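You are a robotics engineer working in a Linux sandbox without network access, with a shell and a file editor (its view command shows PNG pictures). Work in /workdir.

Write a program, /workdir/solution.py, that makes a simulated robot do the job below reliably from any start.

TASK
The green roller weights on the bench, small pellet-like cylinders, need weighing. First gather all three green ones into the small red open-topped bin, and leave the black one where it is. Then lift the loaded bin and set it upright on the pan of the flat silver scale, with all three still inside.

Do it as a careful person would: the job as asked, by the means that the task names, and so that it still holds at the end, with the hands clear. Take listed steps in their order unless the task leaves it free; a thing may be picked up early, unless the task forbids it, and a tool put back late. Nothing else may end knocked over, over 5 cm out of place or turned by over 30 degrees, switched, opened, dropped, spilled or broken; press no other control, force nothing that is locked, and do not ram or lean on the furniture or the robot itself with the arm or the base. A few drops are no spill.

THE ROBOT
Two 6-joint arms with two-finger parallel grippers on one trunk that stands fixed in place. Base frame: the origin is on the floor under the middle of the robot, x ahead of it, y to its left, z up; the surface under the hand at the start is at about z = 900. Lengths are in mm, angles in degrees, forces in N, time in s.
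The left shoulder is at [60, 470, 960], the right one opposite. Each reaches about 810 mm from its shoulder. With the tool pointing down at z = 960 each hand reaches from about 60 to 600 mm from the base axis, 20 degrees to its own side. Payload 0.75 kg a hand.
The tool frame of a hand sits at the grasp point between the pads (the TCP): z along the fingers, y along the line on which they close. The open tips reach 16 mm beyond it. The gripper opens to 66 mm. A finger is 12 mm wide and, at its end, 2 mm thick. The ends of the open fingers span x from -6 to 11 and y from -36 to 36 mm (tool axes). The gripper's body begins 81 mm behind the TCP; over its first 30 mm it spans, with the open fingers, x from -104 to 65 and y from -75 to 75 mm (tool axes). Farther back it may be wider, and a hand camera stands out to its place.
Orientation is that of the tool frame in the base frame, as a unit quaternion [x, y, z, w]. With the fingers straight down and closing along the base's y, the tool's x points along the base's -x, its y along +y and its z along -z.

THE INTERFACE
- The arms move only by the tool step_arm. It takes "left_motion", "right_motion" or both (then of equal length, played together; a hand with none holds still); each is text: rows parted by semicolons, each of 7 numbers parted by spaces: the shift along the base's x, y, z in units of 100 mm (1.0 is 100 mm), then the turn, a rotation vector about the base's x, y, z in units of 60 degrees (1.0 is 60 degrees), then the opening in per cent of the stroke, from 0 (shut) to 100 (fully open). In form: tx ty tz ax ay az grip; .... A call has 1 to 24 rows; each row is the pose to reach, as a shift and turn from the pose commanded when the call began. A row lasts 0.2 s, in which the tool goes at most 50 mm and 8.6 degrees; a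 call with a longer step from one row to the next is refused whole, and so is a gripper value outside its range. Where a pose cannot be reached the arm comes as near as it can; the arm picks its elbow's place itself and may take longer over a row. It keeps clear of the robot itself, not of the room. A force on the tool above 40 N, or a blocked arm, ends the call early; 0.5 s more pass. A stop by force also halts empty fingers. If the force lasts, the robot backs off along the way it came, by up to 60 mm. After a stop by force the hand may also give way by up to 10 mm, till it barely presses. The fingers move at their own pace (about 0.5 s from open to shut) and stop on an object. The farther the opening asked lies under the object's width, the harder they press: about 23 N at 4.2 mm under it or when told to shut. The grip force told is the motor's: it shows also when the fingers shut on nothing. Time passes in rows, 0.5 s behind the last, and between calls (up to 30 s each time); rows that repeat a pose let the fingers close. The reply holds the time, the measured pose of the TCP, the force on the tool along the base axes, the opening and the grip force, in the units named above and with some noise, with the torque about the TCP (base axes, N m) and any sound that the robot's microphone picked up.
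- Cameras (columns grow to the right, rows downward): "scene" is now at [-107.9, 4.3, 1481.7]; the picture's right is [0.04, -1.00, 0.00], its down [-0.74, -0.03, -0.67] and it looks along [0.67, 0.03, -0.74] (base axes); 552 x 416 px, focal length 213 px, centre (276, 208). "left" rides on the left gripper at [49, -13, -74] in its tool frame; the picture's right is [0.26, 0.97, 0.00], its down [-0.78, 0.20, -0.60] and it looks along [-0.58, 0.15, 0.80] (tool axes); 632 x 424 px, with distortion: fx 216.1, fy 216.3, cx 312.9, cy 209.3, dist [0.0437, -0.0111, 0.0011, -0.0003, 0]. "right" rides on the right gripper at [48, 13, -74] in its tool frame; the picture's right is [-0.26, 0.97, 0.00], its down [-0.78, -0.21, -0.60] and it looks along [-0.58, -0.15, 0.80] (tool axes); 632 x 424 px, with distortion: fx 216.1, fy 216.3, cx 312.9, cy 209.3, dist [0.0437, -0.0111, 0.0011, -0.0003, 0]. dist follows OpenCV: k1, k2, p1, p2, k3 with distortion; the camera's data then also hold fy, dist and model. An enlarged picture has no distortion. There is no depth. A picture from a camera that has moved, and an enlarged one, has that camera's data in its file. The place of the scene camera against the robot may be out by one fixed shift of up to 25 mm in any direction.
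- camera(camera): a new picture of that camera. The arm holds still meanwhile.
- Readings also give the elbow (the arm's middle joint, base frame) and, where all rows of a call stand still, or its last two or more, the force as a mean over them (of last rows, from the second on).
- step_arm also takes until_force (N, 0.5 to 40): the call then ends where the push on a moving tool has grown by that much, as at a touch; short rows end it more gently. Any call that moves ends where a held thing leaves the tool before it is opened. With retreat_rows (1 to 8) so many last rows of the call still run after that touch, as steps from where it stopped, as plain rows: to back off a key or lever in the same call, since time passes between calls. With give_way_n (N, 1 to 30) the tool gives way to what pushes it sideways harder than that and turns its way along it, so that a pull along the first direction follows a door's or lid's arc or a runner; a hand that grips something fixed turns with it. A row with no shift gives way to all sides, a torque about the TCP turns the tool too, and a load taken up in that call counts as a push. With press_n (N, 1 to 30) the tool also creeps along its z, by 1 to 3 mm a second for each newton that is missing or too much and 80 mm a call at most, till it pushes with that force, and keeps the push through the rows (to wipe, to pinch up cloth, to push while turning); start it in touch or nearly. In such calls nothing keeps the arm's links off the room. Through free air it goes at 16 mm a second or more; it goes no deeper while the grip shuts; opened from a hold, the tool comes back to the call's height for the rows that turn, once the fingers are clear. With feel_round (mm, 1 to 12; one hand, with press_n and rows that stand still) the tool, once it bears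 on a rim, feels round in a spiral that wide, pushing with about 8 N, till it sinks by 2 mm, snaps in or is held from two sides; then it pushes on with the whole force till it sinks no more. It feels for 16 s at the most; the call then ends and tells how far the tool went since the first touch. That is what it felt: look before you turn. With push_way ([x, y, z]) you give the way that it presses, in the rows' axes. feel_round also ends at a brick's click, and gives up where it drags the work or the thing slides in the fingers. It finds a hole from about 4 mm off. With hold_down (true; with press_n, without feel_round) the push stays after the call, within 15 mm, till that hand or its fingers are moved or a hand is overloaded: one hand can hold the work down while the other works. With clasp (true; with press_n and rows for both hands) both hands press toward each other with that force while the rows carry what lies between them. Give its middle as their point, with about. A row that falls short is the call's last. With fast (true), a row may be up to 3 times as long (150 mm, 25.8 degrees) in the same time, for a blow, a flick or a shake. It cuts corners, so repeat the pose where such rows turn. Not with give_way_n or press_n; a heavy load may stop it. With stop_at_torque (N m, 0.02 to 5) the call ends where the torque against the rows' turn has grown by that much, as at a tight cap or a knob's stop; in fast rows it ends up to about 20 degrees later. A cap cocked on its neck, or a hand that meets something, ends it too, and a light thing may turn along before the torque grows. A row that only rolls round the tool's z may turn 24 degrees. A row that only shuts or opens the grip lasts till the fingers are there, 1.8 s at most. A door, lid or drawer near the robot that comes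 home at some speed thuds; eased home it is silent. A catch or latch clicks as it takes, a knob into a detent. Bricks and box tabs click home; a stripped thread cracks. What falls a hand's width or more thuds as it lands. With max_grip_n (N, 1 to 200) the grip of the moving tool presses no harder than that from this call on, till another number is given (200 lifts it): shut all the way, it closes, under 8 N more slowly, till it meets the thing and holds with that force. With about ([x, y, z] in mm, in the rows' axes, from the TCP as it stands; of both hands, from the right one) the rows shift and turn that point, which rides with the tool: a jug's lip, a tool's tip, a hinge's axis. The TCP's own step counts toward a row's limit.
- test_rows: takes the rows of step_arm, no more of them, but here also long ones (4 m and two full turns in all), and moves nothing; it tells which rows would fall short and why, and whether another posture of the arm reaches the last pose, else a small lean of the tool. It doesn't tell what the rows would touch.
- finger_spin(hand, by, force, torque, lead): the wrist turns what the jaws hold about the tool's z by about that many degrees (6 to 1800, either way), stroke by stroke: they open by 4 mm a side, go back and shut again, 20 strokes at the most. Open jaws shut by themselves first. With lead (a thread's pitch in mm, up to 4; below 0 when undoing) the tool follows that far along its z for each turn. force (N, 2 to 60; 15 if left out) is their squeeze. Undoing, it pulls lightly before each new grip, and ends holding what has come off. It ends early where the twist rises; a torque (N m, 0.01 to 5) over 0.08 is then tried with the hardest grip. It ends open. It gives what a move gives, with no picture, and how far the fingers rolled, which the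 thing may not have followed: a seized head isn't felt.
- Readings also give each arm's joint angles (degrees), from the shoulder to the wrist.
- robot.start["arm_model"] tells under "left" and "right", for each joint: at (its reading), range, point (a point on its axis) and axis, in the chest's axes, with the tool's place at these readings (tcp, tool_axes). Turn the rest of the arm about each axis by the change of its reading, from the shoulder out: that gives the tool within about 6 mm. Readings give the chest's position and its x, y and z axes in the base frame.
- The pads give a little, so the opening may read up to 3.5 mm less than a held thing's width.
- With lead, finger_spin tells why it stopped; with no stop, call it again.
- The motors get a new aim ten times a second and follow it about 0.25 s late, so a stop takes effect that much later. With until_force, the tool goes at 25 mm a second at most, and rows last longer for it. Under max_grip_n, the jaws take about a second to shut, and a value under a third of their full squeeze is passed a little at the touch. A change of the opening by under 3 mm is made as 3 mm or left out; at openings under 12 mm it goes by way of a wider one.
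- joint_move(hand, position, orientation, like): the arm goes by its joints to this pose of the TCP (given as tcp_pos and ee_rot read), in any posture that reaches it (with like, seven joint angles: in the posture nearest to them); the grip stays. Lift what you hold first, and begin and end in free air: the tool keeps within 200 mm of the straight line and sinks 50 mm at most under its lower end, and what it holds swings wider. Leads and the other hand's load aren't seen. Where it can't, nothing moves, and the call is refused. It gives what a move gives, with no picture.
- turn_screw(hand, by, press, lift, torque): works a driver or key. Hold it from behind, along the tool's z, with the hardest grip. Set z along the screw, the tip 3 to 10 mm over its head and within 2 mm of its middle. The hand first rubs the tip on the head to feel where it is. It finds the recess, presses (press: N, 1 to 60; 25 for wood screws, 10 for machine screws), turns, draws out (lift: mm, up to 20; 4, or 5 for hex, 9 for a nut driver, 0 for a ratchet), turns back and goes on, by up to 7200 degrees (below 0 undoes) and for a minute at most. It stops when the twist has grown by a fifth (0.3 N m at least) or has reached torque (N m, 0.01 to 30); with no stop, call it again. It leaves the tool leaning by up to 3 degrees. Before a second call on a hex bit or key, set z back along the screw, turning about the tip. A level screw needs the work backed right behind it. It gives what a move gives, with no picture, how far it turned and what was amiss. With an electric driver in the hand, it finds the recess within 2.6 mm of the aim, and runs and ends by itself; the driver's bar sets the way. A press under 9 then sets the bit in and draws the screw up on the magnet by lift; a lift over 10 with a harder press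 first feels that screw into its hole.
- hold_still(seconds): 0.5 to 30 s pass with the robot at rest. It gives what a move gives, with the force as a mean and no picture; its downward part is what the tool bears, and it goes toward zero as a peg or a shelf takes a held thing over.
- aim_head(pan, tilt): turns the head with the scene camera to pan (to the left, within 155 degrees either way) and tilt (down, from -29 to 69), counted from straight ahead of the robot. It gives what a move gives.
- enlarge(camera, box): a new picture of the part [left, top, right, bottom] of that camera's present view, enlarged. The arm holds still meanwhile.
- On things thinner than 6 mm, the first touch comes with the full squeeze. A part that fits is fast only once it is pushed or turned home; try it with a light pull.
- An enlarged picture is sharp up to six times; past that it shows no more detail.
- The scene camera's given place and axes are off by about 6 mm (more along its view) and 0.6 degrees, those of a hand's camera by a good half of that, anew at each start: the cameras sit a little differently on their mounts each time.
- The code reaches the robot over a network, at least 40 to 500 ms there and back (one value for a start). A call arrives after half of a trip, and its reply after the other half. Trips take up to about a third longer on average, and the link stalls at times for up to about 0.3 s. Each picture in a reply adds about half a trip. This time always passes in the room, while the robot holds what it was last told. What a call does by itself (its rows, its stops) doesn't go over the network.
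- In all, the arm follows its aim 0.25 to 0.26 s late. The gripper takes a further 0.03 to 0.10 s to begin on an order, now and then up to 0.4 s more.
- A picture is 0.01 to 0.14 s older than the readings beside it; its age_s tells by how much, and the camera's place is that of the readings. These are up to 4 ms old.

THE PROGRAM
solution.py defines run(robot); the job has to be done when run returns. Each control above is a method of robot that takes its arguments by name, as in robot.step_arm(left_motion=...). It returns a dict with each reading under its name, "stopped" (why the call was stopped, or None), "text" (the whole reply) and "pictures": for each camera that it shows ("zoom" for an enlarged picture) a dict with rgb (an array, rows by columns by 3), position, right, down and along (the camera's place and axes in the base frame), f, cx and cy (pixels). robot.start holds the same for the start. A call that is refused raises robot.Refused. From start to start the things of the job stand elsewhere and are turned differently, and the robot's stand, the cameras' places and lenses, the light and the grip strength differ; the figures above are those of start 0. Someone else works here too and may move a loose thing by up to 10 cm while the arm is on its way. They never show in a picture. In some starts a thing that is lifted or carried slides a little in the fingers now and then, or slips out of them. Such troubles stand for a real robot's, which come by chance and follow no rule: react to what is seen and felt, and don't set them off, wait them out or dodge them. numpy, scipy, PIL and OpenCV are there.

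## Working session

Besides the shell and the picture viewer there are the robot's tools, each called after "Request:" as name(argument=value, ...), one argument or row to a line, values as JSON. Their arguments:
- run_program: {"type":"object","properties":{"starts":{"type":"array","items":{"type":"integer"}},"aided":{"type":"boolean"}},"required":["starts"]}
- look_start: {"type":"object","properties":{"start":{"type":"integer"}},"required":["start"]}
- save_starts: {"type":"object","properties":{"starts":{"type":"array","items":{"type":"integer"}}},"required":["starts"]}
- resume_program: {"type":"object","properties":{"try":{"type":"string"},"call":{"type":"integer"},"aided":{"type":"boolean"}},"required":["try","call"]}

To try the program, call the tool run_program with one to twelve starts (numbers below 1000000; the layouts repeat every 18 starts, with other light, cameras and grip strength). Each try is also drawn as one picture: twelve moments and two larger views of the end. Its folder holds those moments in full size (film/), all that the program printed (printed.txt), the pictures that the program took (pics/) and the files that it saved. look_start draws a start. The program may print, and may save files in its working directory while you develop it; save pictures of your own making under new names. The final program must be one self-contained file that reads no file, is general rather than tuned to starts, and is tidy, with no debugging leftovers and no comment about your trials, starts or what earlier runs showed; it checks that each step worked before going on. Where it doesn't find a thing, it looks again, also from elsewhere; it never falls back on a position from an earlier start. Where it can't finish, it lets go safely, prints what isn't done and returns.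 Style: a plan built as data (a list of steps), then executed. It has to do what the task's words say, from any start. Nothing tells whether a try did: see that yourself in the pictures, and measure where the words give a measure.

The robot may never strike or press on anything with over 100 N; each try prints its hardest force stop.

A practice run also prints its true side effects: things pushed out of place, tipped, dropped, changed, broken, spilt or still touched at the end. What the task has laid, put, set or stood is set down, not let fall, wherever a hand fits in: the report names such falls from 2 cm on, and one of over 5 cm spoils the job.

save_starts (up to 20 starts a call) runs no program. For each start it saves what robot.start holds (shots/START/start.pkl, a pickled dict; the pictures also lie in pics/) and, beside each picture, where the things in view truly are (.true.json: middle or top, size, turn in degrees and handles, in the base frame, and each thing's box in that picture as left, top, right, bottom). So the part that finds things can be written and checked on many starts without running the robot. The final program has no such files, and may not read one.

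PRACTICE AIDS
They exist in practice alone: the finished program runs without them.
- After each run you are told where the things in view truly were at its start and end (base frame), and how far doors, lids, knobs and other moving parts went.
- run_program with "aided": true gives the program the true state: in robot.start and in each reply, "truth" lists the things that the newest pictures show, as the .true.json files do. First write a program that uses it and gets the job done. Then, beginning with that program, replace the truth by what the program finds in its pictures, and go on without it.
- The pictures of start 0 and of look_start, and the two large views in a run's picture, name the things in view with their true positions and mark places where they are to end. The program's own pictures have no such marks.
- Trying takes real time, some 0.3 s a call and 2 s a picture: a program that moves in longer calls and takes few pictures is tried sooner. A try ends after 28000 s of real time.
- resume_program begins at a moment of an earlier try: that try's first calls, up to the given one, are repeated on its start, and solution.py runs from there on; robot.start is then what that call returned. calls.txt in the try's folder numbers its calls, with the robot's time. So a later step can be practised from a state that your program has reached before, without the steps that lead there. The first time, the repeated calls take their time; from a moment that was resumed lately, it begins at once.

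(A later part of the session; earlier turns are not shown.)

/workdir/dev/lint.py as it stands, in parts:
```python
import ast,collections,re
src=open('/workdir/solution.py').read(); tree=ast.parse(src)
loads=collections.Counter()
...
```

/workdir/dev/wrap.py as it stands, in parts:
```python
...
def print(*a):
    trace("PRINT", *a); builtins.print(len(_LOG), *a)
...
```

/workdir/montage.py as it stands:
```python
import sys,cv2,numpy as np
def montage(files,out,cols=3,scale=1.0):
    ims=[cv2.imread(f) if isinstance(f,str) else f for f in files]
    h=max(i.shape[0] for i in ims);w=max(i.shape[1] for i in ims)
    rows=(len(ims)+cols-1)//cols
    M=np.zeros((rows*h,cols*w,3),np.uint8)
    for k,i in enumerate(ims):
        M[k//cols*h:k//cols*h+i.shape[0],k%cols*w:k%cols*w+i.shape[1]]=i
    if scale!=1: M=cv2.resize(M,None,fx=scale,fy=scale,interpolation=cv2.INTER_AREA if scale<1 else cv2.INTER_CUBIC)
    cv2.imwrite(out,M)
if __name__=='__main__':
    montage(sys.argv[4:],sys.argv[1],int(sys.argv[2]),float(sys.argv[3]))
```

Request:
run_program(
  starts=[966321,621874,579233,761034,742261,953438,237633,129040,544823],
  aided=false,
)

```text
start 966321: the program ran to its end; ended at 332 s after 168 calls; force stops 0; side effects: none; picture: runs/019_start966321/film.png
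truly, at the start (base frame, mm): parts bin middle [515.0, -113.0, 926.0], turned 0.0 degrees; sixteen gram roller weight middle [395.0, -51.0, 909.0], turned -11.0 degrees; sixteen gram roller weight middle [384.0, -107.0, 909.0], turned -6.0 degrees; parts scale pan top [478.0, 160.0, 918.0], turned -90.0 degrees; parts scale tare button middle [374.0, 105.0, 919.0], slid to -0.0 (shut 0.0, open 2.0); worn roller weight middle [390.0, 10.0, 909.0], turned 90.0 degrees; parts scale middle [460.0, 160.0, 909.0], turned -90.0 degrees; cloth middle [434.0, -554.0, 905.0], its own corners [[476.0, -603.0, 901.0], [478.0, -596.0, 902.0], [481.0, -593.0, 903.0], [475.0, -596.0, 906.0]], 29% lying open; soldering iron lead middle [561.0, -677.0, 906.0]; solder reel middle [410.0, -1002.0, 937.0], turned -90.0 degrees; soldering iron middle [648.0, -794.0, 940.0], turned -90.0 degrees; test plug lead middle [656.0, 17.0, 910.0]; test plug middle [680.0, 110.0, 942.0], turned 90.0 degrees
truly, at the end (base frame, mm): sixteen gram roller weight middle [485.0, 188.0, 930.0], turned 100.0 degrees; parts bin middle [478.0, 160.0, 944.0], turned -1.0 degrees; sixteen gram roller weight middle [478.0, 163.0, 930.0], turned -64.0 degrees; sixteen gram roller weight middle [504.0, 146.0, 930.0], turned -49.0 degrees; parts scale pan top [478.0, 160.0, 918.0], turned -90.0 degrees; flat lead battery middle [470.0, 500.0, 959.0], turned -90.0 degrees; cloth middle [434.0, -554.0, 905.0], its own corners [[476.0, -603.0, 901.0], [478.0, -596.0, 902.0], [481.0, -593.0, 903.0], [475.0, -596.0, 906.0]], 29% lying open; parts scale middle [460.0, 160.0, 909.0], turned -90.0 degrees; parts scale tare button middle [374.0, 105.0, 919.0], slid to -0.0 (shut 0.0, open 2.0); charging plug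 lead middle [654.0, 338.0, 910.0]; worn roller weight middle [390.0, 10.0, 909.0], turned 90.0 degrees; charging plug middle [680.0, 430.0, 942.0], turned 90.0 degrees
truly, parts that move: parts scale tare button slides from 0 (shut) to 2 (open) mm: -0 at the start, -0 to -0 on the way, -0 at the end; injector fuel head turns from 0 (shut) to 85 (open) degrees: 85 at the start, 85 to 85 on the way, 85 at the end; injector test key slides from 0 (shut) to 4 (open) mm: -0 at the start, -0 to -0 on the way, -0 at the end; load key slides from 0 (shut) to 4 (open) mm: -0 at the start, -0 to -0 on the way, -0 at the end; charger mode dial turns from 0 (shut) to 120 (open) degrees: 0 at the start, 0 to 0 on the way, 0 at the end; springs drawer slides from 0 (shut) to 115 (open) mm: -0 at the start, -0 to -0 on the way, -0 at the end; oil seals drawer slides from 0 (shut) to 115 (open) mm: 0 at the start, 0 to 0 on the way, 0 at the end
Done: the bin stands on the pan with the three green rollers.

start 621874: the program ran to its end; ended at 283 s after 163 calls; force stops 0; side effects: none; picture: runs/019_start621874/film.png
truly, at the start (base frame, mm): sixteen gram roller weight middle [539.0, -57.0, 909.0], turned -49.0 degrees; parts bin middle [438.0, 134.0, 926.0], turned 55.0 degrees; sixteen gram roller weight middle [350.0, 9.0, 909.0], turned 87.0 degrees; sixteen gram roller weight middle [312.0, -109.0, 909.0], turned -34.0 degrees; parts scale pan top [428.0, 310.0, 918.0], turned -90.0 degrees; parts scale tare button middle [324.0, 255.0, 919.0], slid to -0.0 (shut 0.0, open 2.0); worn roller weight middle [340.0, 160.0, 909.0], turned 90.0 degrees; parts scale middle [410.0, 310.0, 909.0], turned -90.0 degrees; test plug lead middle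 [606.0, 167.0, 910.0]; test plug middle [630.0, 260.0, 942.0], turned 90.0 degrees; cloth middle [384.0, -404.0, 905.0], its own corners [[425.0, -453.0, 901.0], [428.0, -447.0, 902.0], [431.0, -443.0, 903.0], [424.0, -447.0, 906.0]], 29% lying open
truly, at the end (base frame, mm): sixteen gram roller weight middle [407.0, 295.0, 930.0], turned 2.0 degrees; parts bin middle [431.0, 309.0, 944.0], turned 89.0 degrees; sixteen gram roller weight middle [461.0, 293.0, 930.0], turned 144.0 degrees; sixteen gram roller weight middle [429.0, 274.0, 930.0], turned -60.0 degrees; parts scale pan top [428.0, 310.0, 918.0], turned -90.0 degrees; cloth middle [384.0, -404.0, 905.0], its own corners [[425.0, -453.0, 901.0], [428.0, -447.0, 902.0], [431.0, -443.0, 903.0], [424.0, -447.0, 906.0]], 29% lying open; parts scale middle [410.0, 310.0, 909.0], turned -90.0 degrees; worn roller weight middle [340.0, 160.0, 909.0], turned 90.0 degrees; soldering iron lead middle [511.0, -528.0, 906.0]; flat lead battery middle [420.0, 650.0, 959.0], turned -90.0 degrees; charging plug lead middle [604.0, 488.0, 910.0]; test plug middle [630.0, 260.0, 942.0], turned 90.0 degrees; soldering iron middle [597.0, -644.0, 940.0], turned -90.0 degrees; test plug lead middle [606.0, 167.0, 910.0]; charging plug middle [630.0, 580.0, 942.0], turned 90.0 degrees
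truly, parts that move: parts scale tare button slides from 0 (shut) to 2 (open) mm: -0 at the start, -0 to -0 on the way, -0 at the end; load key slides from 0 (shut) to 4 (open) mm: -0 at the start, -0 to -0 on the way, -0 at the end; injector fuel head turns from 0 (shut) to 85 (open) degrees: 85 at the start, 85 to 85 on the way, 85 at the end; injector test key slides from 0 (shut) to 4 (open) mm: -0 at the start, -0 to -0 on the way, -0 at the end; charger mode dial turns from 0 (shut) to 120 (open) degrees: 0 at the start, 0 to 0 on the way, 0 at the end
Done: the bin stands on the pan with the three green rollers.

start 579233: the program ran to its end; ended at 223 s after 144 calls; force stops 0; side effects: none; picture: runs/019_start579233/film.png
truly, at the start (base frame, mm): sixteen gram roller weight middle [352.0, 66.0, 909.0], turned -94.0 degrees; parts bin middle [549.0, 78.0, 926.0], turned -43.0 degrees; sixteen gram roller weight middle [398.0, 114.0, 909.0], turned 1.0 degrees; sixteen gram roller weight middle [407.0, 72.0, 909.0], turned -118.0 degrees; parts scale pan top [478.0, 360.0, 918.0], turned -90.0 degrees; parts scale tare button middle [374.0, 305.0, 919.0], slid to -0.0 (shut 0.0, open 2.0); worn roller weight middle [390.0, 210.0, 909.0], turned 90.0 degrees; cloth middle [434.0, -354.0, 905.0], its own corners [[475.0, -403.0, 901.0], [478.0, -397.0, 902.0], [481.0, -393.0, 903.0], [474.0, -397.0, 906.0]], 29% lying open; parts scale middle [460.0, 360.0, 909.0], turned -90.0 degrees; soldering iron lead middle [561.0, -478.0, 906.0]; soldering iron middle [647.0, -594.0, 940.0], turned -90.0 degrees; solder reel middle [410.0, -802.0, 937.0], turned -90.0 degrees; test plug lead middle [656.0, 217.0, 910.0]
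truly, at the end (base frame, mm): sixteen gram roller weight middle [501.0, 347.0, 930.0], turned -39.0 degrees; parts bin middle [477.0, 359.0, 944.0], turned 0.0 degrees; sixteen gram roller weight middle [467.0, 338.0, 930.0], turned 31.0 degrees; sixteen gram roller weight middle [475.0, 375.0, 930.0], turned -55.0 degrees; parts scale pan top [478.0, 360.0, 918.0], turned -90.0 degrees; parts scale tare button middle [374.0, 305.0, 919.0], slid to -0.0 (shut 0.0, open 2.0); parts scale middle [460.0, 360.0, 909.0], turned -90.0 degrees; cloth middle [434.0, -354.0, 905.0], its own corners [[475.0, -403.0, 901.0], [478.0, -397.0, 902.0], [481.0, -393.0, 903.0], [474.0, -397.0, 906.0]], 29% lying open; worn roller weight middle [390.0, 210.0, 909.0], turned 90.0 degrees; soldering iron lead middle [561.0, -478.0, 906.0]; flat lead battery middle [470.0, 700.0, 959.0], turned -90.0 degrees; test plug middle [680.0, 310.0, 942.0], turned 90.0 degrees; soldering iron middle [647.0, -594.0, 940.0], turned -90.0 degrees
truly, parts that move: parts scale tare button slides from 0 (shut) to 2 (open) mm: -0 at the start, -0 to -0 on the way, -0 at the end; load key slides from 0 (shut) to 4 (open) mm: -0 at the start, -0 to -0 on the way, -0 at the end; injector fuel head turns from 0 (shut) to 85 (open) degrees: 85 at the start, 85 to 85 on the way, 85 at the end; injector test key slides from 0 (shut) to 4 (open) mm: -0 at the start, -0 to -0 on the way, -0 at the end; charger mode dial turns from 0 (shut) to 120 (open) degrees: 0 at the start, 0 to 0 on the way, 0 at the end
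Done: the bin stands on the pan with the three green rollers.

start 761034: the program ran to its end; ended at 308 s after 173 calls; force stops 0; side effects: none; picture: runs/019_start761034/film.png
truly, at the start (base frame, mm): sixteen gram roller weight middle [432.0, -122.0, 909.0], turned 65.0 degrees; parts bin middle [463.0, 88.0, 926.0], turned -104.0 degrees; sixteen gram roller weight middle [388.0, -73.0, 909.0], turned -7.0 degrees; sixteen gram roller weight middle [388.0, -27.0, 909.0], turned -170.0 degrees; parts scale pan top [428.0, 260.0, 918.0], turned -90.0 degrees; parts scale tare button middle [324.0, 205.0, 919.0], slid to -0.0 (shut 0.0, open 2.0); worn roller weight middle [340.0, 110.0, 909.0], turned 90.0 degrees; parts scale middle [410.0, 260.0, 909.0], turned -90.0 degrees; test plug middle [630.0, 210.0, 942.0], turned 90.0 degrees; test plug lead middle [606.0, 117.0, 910.0]
truly, at the end (base frame, mm): sixteen gram roller weight middle [399.0, 268.0, 930.0], turned 134.0 degrees; parts bin middle [429.0, 259.0, 944.0], turned -90.0 degrees; sixteen gram roller weight middle [415.0, 233.0, 930.0], turned -37.0 degrees; sixteen gram roller weight middle [440.0, 259.0, 930.0], turned -113.0 degrees; parts scale pan top [428.0, 260.0, 918.0], turned -90.0 degrees; cloth middle [384.0, -454.0, 905.0], its own corners [[425.0, -503.0, 901.0], [428.0, -497.0, 902.0], [431.0, -493.0, 903.0], [424.0, -497.0, 906.0]], 29% lying open; parts scale middle [410.0, 260.0, 909.0], turned -90.0 degrees; flat lead battery middle [420.0, 600.0, 959.0], turned -90.0 degrees; worn roller weight middle [340.0, 110.0, 909.0], turned 90.0 degrees; soldering iron lead middle [511.0, -578.0, 906.0]; charging plug lead middle [604.0, 438.0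, 910.0]; charging plug middle [630.0, 530.0, 942.0], turned 90.0 degrees; test plug middle [630.0, 210.0, 942.0], turned 90.0 degrees
truly, parts that move: parts scale tare button slides from 0 (shut) to 2 (open) mm: -0 at the start, -0 to -0 on the way, -0 at the end; load key slides from 0 (shut) to 4 (open) mm: -0 at the start, -0 to -0 on the way, -0 at the end; injector fuel head turns from 0 (shut) to 85 (open) degrees: 85 at the start, 85 to 85 on the way, 85 at the end; charger mode dial turns from 0 (shut) to 120 (open) degrees: 0 at the start, 0 to 0 on the way, 0 at the end; injector test key slides from 0 (shut) to 4 (open) mm: -0 at the start, -0 to -0 on the way, -0 at the end
Done: the bin stands on the pan with the three green rollers.

start 742261: the program ran to its end; ended at 303 s after 147 calls; force stops 0; side effects: none; picture: runs/019_start742261/film.png
truly, at the start (base frame, mm): sixteen gram roller weight middle [579.0, -103.0, 909.0], turned 75.0 degrees; parts bin middle [476.0, -86.0, 926.0], turned -114.0 degrees; sixteen gram roller weight middle [339.0, -79.0, 909.0], turned -155.0 degrees; sixteen gram roller weight middle [309.0, 6.0, 909.0], turned -148.0 degrees; parts scale pan top [428.0, 210.0, 918.0], turned -90.0 degrees; parts scale tare button middle [324.0, 155.0, 919.0], slid to -0.0 (shut 0.0, open 2.0); worn roller weight middle [340.0, 60.0, 909.0], turned 90.0 degrees; parts scale middle [410.0, 210.0, 909.0], turned -90.0 degrees; test plug lead middle [606.0, 67.0, 910.0]; test plug middle [630.0, 160.0, 942.0], turned 90.0 degrees; cloth middle [384.0, -504.0, 905.0], its own corners [[425.0, -553.0, 901.0], [428.0, -547.0, 902.0], [431.0, -543.0, 903.0], [424.0, -547.0, 906.0]], 29% lying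 open; injector fuel head middle [735.0, -200.0, 1172.0], turned to 85.0 degrees (shut 0.0, open 85.0); injector test key middle [700.0, -300.0, 949.0], slid to -0.0 (shut 0.0, open 4.0)
truly, at the end (base frame, mm): sixteen gram roller weight middle [465.0, 220.0, 930.0], turned 9.0 degrees; parts bin middle [433.0, 213.0, 944.0], turned -89.0 degrees; sixteen gram roller weight middle [420.0, 238.0, 930.0], turned -119.0 degrees; sixteen gram roller weight middle [436.0, 207.0, 930.0], turned -120.0 degrees; parts scale pan top [428.0, 210.0, 918.0], turned -90.0 degrees; cloth middle [384.0, -504.0, 905.0], its own corners [[425.0, -553.0, 901.0], [428.0, -547.0, 902.0], [431.0, -543.0, 903.0], [424.0, -547.0, 906.0]], 29% lying open; flat lead battery middle [420.0, 550.0, 959.0], turned -90.0 degrees; parts scale middle [410.0, 210.0, 909.0], turned -90.0 degrees; parts scale tare button middle [324.0, 155.0, 919.0], slid to -0.0 (shut 0.0, open 2.0); charging plug lead middle [604.0, 388.0, 910.0]; worn roller weight middle [340.0, 60.0, 909.0], turned 90.0 degrees; charging plug middle [630.0, 480.0, 942.0], turned 90.0 degrees; soldering iron lead middle [511.0, -628.0, 906.0]; charger mode dial middle [690.0, 430.0, 969.0], turned to 0.0 degrees (shut 0.0, open 120.0); test plug middle [630.0, 160.0, 942.0], turned 90.0 degrees
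truly, parts that move: parts scale tare button slides from 0 (shut) to 2 (open) mm: -0 at the start, -0 to -0 on the way, -0 at the end; injector fuel head turns from 0 (shut) to 85 (open) degrees: 85 at the start, 85 to 85 on the way, 85 at the end; injector test key slides from 0 (shut) to 4 (open) mm: -0 at the start, -0 to -0 on the way, -0 at the end; load key slides from 0 (shut) to 4 (open) mm: -0 at the start, -0 to -0 on the way, -0 at the end; charger mode dial turns from 0 (shut) to 120 (open) degrees: 0 at the start, 0 to 0 on the way, 0 at the end
Done: the bin stands on the pan with the three green rollers.

start 953438: the program ran to its end; ended at 320 s after 189 calls; force stops 0; side effects: none; picture: runs/019_start953438/film.png
truly, at the start (base frame, mm): sixteen gram roller weight middle [513.0, -56.0, 909.0], turned -141.0 degrees; parts bin middle [500.0, 136.0, 926.0], turned -142.0 degrees; sixteen gram roller weight middle [388.0, 72.0, 909.0], turned 21.0 degrees; sixteen gram roller weight middle [466.0, -104.0, 909.0], turned -169.0 degrees; parts scale pan top [478.0, 310.0, 918.0], turned -90.0 degrees; parts scale tare button middle [374.0, 255.0, 919.0], slid to -0.0 (shut 0.0, open 2.0); worn roller weight middle [390.0, 160.0, 909.0], turned 90.0 degrees; cloth middle [434.0, -404.0, 905.0], its own corners [[475.0, -453.0, 901.0], [478.0, -447.0, 902.0], [481.0, -443.0, 903.0], [474.0, -447.0, 906.0]], 29% lying open; parts scale middle [460.0, 310.0, 909.0], turned -90.0 degrees; soldering iron lead middle [561.0, -528.0, 906.0]; test plug lead middle [656.0, 167.0, 910.0]; soldering iron middle [647.0, -644.0, 940.0], turned -90.0 degrees; test plug middle [680.0, 260.0, 942.0], turned 90.0 degrees
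truly, at the end (base frame, mm): sixteen gram roller weight middle [458.0, 311.0, 930.0], turned -74.0 degrees; parts bin middle [479.0, 310.0, 944.0], turned -91.0 degrees; sixteen gram roller weight middle [491.0, 310.0, 930.0], turned 72.0 degrees; sixteen gram roller weight middle [468.0, 279.0, 930.0], turned -19.0 degrees; parts scale pan top [478.0, 310.0, 918.0], turned -90.0 degrees; cloth middle [434.0, -404.0, 905.0], its own corners [[475.0, -453.0, 901.0], [478.0, -447.0, 902.0], [481.0, -443.0, 903.0], [474.0, -447.0, 906.0]], 29% lying open; parts scale middle [460.0, 310.0, 909.0], turned -90.0 degrees; worn roller weight middle [390.0, 160.0, 909.0], turned 90.0 degrees; flat lead battery middle [470.0, 650.0, 959.0], turned -90.0 degrees; soldering iron lead middle [561.0, -528.0, 906.0]; charging plug lead middle [654.0, 488.0, 910.0]
truly, parts that move: parts scale tare button slides from 0 (shut) to 2 (open) mm: -0 at the start, -0 to -0 on the way, -0 at the end; load key slides from 0 (shut) to 4 (open) mm: -0 at the start, -0 to -0 on the way, -0 at the end; injector fuel head turns from 0 (shut) to 85 (open) degrees: 85 at the start, 85 to 85 on the way, 85 at the end; injector test key slides from 0 (shut) to 4 (open) mm: -0 at the start, -0 to -0 on the way, -0 at the end; charger mode dial turns from 0 (shut) to 120 (open) degrees: 0 at the start, 0 to 0 on the way, 0 at the end
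Done: the bin stands on the pan with the three green rollers.

start 237633: the program ran to its end; ended at 303 s after 175 calls; force stops 0; side effects: none; picture: runs/019_start237633/film.png
truly, at the start (base frame, mm): sixteen gram roller weight middle [426.0, -12.0, 909.0], turned 139.0 degrees; parts bin middle [472.0, 93.0, 926.0], turned -166.0 degrees; sixteen gram roller weight middle [331.0, 81.0, 909.0], turned -173.0 degrees; sixteen gram roller weight middle [510.0, -8.0, 909.0], turned -69.0 degrees; parts scale pan top [428.0, 310.0, 918.0], turned -90.0 degrees; parts scale tare button middle [324.0, 255.0, 919.0], slid to -0.0 (shut 0.0, open 2.0); worn roller weight middle [340.0, 160.0, 909.0], turned 90.0 degrees; cloth middle [384.0, -404.0, 905.0], its own corners [[425.0, -453.0, 901.0], [428.0, -447.0, 902.0], [431.0, -443.0, 903.0], [424.0, -447.0, 906.0]], 29% lying open; parts scale middle [410.0, 310.0, 909.0], turned -90.0 degrees; soldering iron lead middle [511.0, -528.0, 906.0]; soldering iron middle [597.0, -644.0, 940.0], turned -90.0 degrees; test plug lead middle [606.0, 167.0, 910.0]; test plug middle [630.0, 260.0, 942.0], turned 90.0 degrees
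truly, at the end (base frame, mm): sixteen gram roller weight middle [403.0, 314.0, 930.0], turned -139.0 degrees; parts bin middle [431.0, 310.0, 944.0], turned -92.0 degrees; sixteen gram roller weight middle [438.0, 316.0, 930.0], turned -42.0 degrees; sixteen gram roller weight middle [421.0, 282.0, 930.0], turned 85.0 degrees; parts scale pan top [428.0, 310.0, 918.0], turned -90.0 degrees; cloth middle [384.0, -404.0, 905.0], its own corners [[425.0, -453.0, 901.0], [428.0, -447.0, 902.0], [431.0, -443.0, 903.0], [424.0, -447.0, 906.0]], 29% lying open; parts scale middle [410.0, 310.0, 909.0], turned -90.0 degrees; worn roller weight middle [340.0, 160.0, 909.0], turned 90.0 degrees; flat lead battery middle [420.0, 650.0, 959.0], turned -90.0 degrees; soldering iron lead middle [511.0, -528.0, 906.0]; charging plug lead middle [604.0, 488.0, 910.0]; test plug middle [630.0, 260.0, 942.0], turned 90.0 degrees; soldering iron middle [597.0, -644.0, 940.0], turned -90.0 degrees; test plug lead middle [606.0, 167.0, 910.0]; charging plug middle [630.0, 580.0, 942.0], turned 90.0 degrees
truly, parts that move: parts scale tare button slides from 0 (shut) to 2 (open) mm: -0 at the start, -0 to -0 on the way, -0 at the end; load key slides from 0 (shut) to 4 (open) mm: -0 at the start, -0 to -0 on the way, -0 at the end; injector fuel head turns from 0 (shut) to 85 (open) degrees: 85 at the start, 85 to 85 on the way, 85 at the end; injector test key slides from 0 (shut) to 4 (open) mm: -0 at the start, -0 to -0 on the way, -0 at the end; charger mode dial turns from 0 (shut) to 120 (open) degrees: 0 at the start, 0 to 0 on the way, 0 at the end
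Done: the bin stands on the pan with the three green rollers.

start 129040: the program ran to its end; ended at 272 s after 157 calls; force stops 0; side effects: none; picture: runs/019_start129040/film.png
truly, at the start (base frame, mm): sixteen gram roller weight middle [467.0, -125.0, 909.0], turned 84.0 degrees; parts bin middle [511.0, 90.0, 926.0], turned -160.0 degrees; sixteen gram roller weight middle [403.0, -66.0, 909.0], turned 41.0 degrees; sixteen gram roller weight middle [352.0, 9.0, 909.0], turned -5.0 degrees; parts scale pan top [478.0, 260.0, 918.0], turned -90.0 degrees; parts scale tare button middle [374.0, 205.0, 919.0], slid to -0.0 (shut 0.0, open 2.0); worn roller weight middle [390.0, 110.0, 909.0], turned 90.0 degrees; parts scale middle [460.0, 260.0, 909.0], turned -90.0 degrees; test plug lead middle [656.0, 117.0, 910.0]
truly, at the end (base frame, mm): sixteen gram roller weight middle [449.0, 256.0, 930.0], turned 153.0 degrees; parts bin middle [478.0, 259.0, 944.0], turned -91.0 degrees; sixteen gram roller weight middle [504.0, 257.0, 930.0], turned 96.0 degrees; sixteen gram roller weight middle [475.0, 285.0, 930.0], turned 127.0 degrees; parts scale pan top [478.0, 260.0, 918.0], turned -90.0 degrees; parts scale tare button middle [374.0, 205.0, 919.0], slid to -0.0 (shut 0.0, open 2.0); cloth middle [434.0, -454.0, 905.0], its own corners [[475.0, -503.0, 901.0], [478.0, -497.0, 902.0], [481.0, -493.0, 903.0], [474.0, -497.0, 906.0]], 29% lying open; parts scale middle [460.0, 260.0, 909.0], turned -90.0 degrees; flat lead battery middle [470.0, 600.0, 959.0], turned -90.0 degrees; worn roller weight middle [390.0, 110.0, 909.0], turned 90.0 degrees; soldering iron lead middle [561.0, -578.0, 906.0]; charging plug lead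 middle [654.0, 438.0, 910.0]
truly, parts that move: parts scale tare button slides from 0 (shut) to 2 (open) mm: -0 at the start, -0 to -0 on the way, -0 at the end; load key slides from 0 (shut) to 4 (open) mm: -0 at the start, -0 to -0 on the way, -0 at the end; injector fuel head turns from 0 (shut) to 85 (open) degrees: 85 at the start, 85 to 85 on the way, 85 at the end; charger mode dial turns from 0 (shut) to 120 (open) degrees: 0 at the start, 0 to 0 on the way, 0 at the end; injector test key slides from 0 (shut) to 4 (open) mm: -0 at the start, -0 to -0 on the way, -0 at the end
Done: the bin stands on the pan with the three green rollers.

start 544823: the program ran to its end; ended at 242 s after 145 calls; force stops 0; side effects: none; picture: runs/019_start544823/film.png
truly, at the start (base frame, mm): sixteen gram roller weight middle [559.0, -152.0, 909.0], turned 142.0 degrees; parts bin middle [478.0, -13.0, 926.0], turned 8.0 degrees; sixteen gram roller weight middle [451.0, -178.0, 909.0], turned 46.0 degrees; sixteen gram roller weight middle [397.0, -191.0, 909.0], turned 49.0 degrees; parts scale pan top [478.0, 160.0, 918.0], turned -90.0 degrees; parts scale tare button middle [374.0, 105.0, 919.0], slid to -0.0 (shut 0.0, open 2.0); worn roller weight middle [390.0, 10.0, 909.0], turned 90.0 degrees; parts scale middle [460.0, 160.0, 909.0], turned -90.0 degrees; test plug lead middle [656.0, 17.0, 910.0]
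truly, at the end (base frame, mm): sixteen gram roller weight middle [470.0, 141.0, 930.0], turned 109.0 degrees; parts bin middle [485.0, 161.0, 944.0], turned -2.0 degrees; sixteen gram roller weight middle [494.0, 187.0, 930.0], turned 72.0 degrees; sixteen gram roller weight middle [503.0, 147.0, 930.0], turned 12.0 degrees; parts scale pan top [478.0, 160.0, 918.0], turned -90.0 degrees; flat lead battery middle [470.0, 500.0, 959.0], turned -90.0 degrees; cloth middle [434.0, -554.0, 905.0], its own corners [[476.0, -603.0, 901.0], [478.0, -596.0, 902.0], [481.0, -593.0, 903.0], [475.0, -596.0, 906.0]], 29% lying open; parts scale middle [460.0, 160.0, 909.0], turned -90.0 degrees; charging plug lead middle [654.0, 338.0, 910.0]; worn roller weight middle [390.0, 10.0, 909.0], turned 90.0 degrees
truly, parts that move: parts scale tare button slides from 0 (shut) to 2 (open) mm: -0 at the start, -0 to -0 on the way, -0 at the end; load key slides from 0 (shut) to 4 (open) mm: -0 at the start, -0 to -0 on the way, -0 at the end; injector fuel head turns from 0 (shut) to 85 (open) degrees: 85 at the start, 85 to 85 on the way, 85 at the end; injector test key slides from 0 (shut) to 4 (open) mm: -0 at the start, -0 to -0 on the way, -0 at the end; charger mode dial turns from 0 (shut) to 120 (open) degrees: 0 at the start, 0 to 0 on the way, 0 at the end
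Done: the bin stands on the pan with the three green rollers.
```

```bash
cd /workdir
python3 - <<'EOF'
import glob,cv2,hashlib
from montage import montage
ims=[];same=True
mine=hashlib.md5(open('solution.py','rb').read()).hexdigest()
for d in sorted(glob.glob('runs/018_*')+glob.glob('runs/019_*')):
    same&=hashlib.md5(open(d+'/solution.py','rb').read()).hexdigest()==mine
    f=sorted(glob.glob(d+'/pics/*_left.png')+glob.glob(d+'/pics/*_right.png'))[-1]
    im=cv2.imread(f)[0:240,190:450].copy(); cv2.putText(im,d.split('start')[1],(4,230),0,0.6,(0,255,255),2); ims.append(im)
montage(ims,'m1.png',6,0.85); print(len(ims),'same file:',same,mine)
EOF
```

```text
18 same file: True d2589c39a2d2c0fc14c7fdbcc40ab193
```

View /workdir/m1.png

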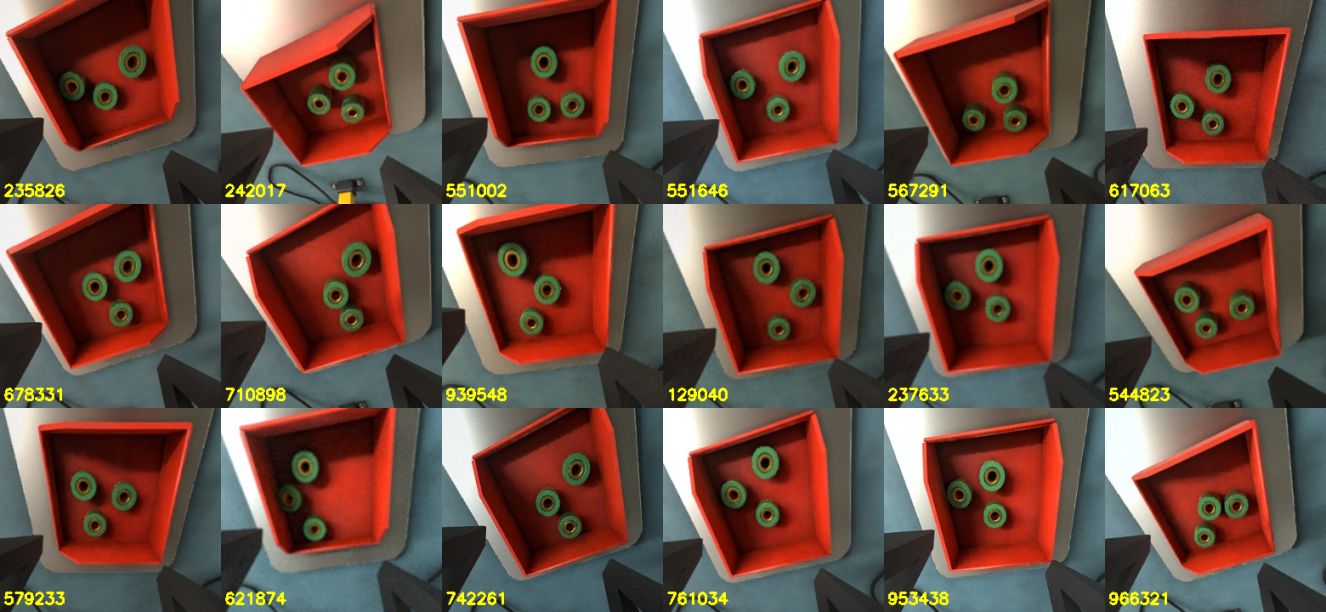

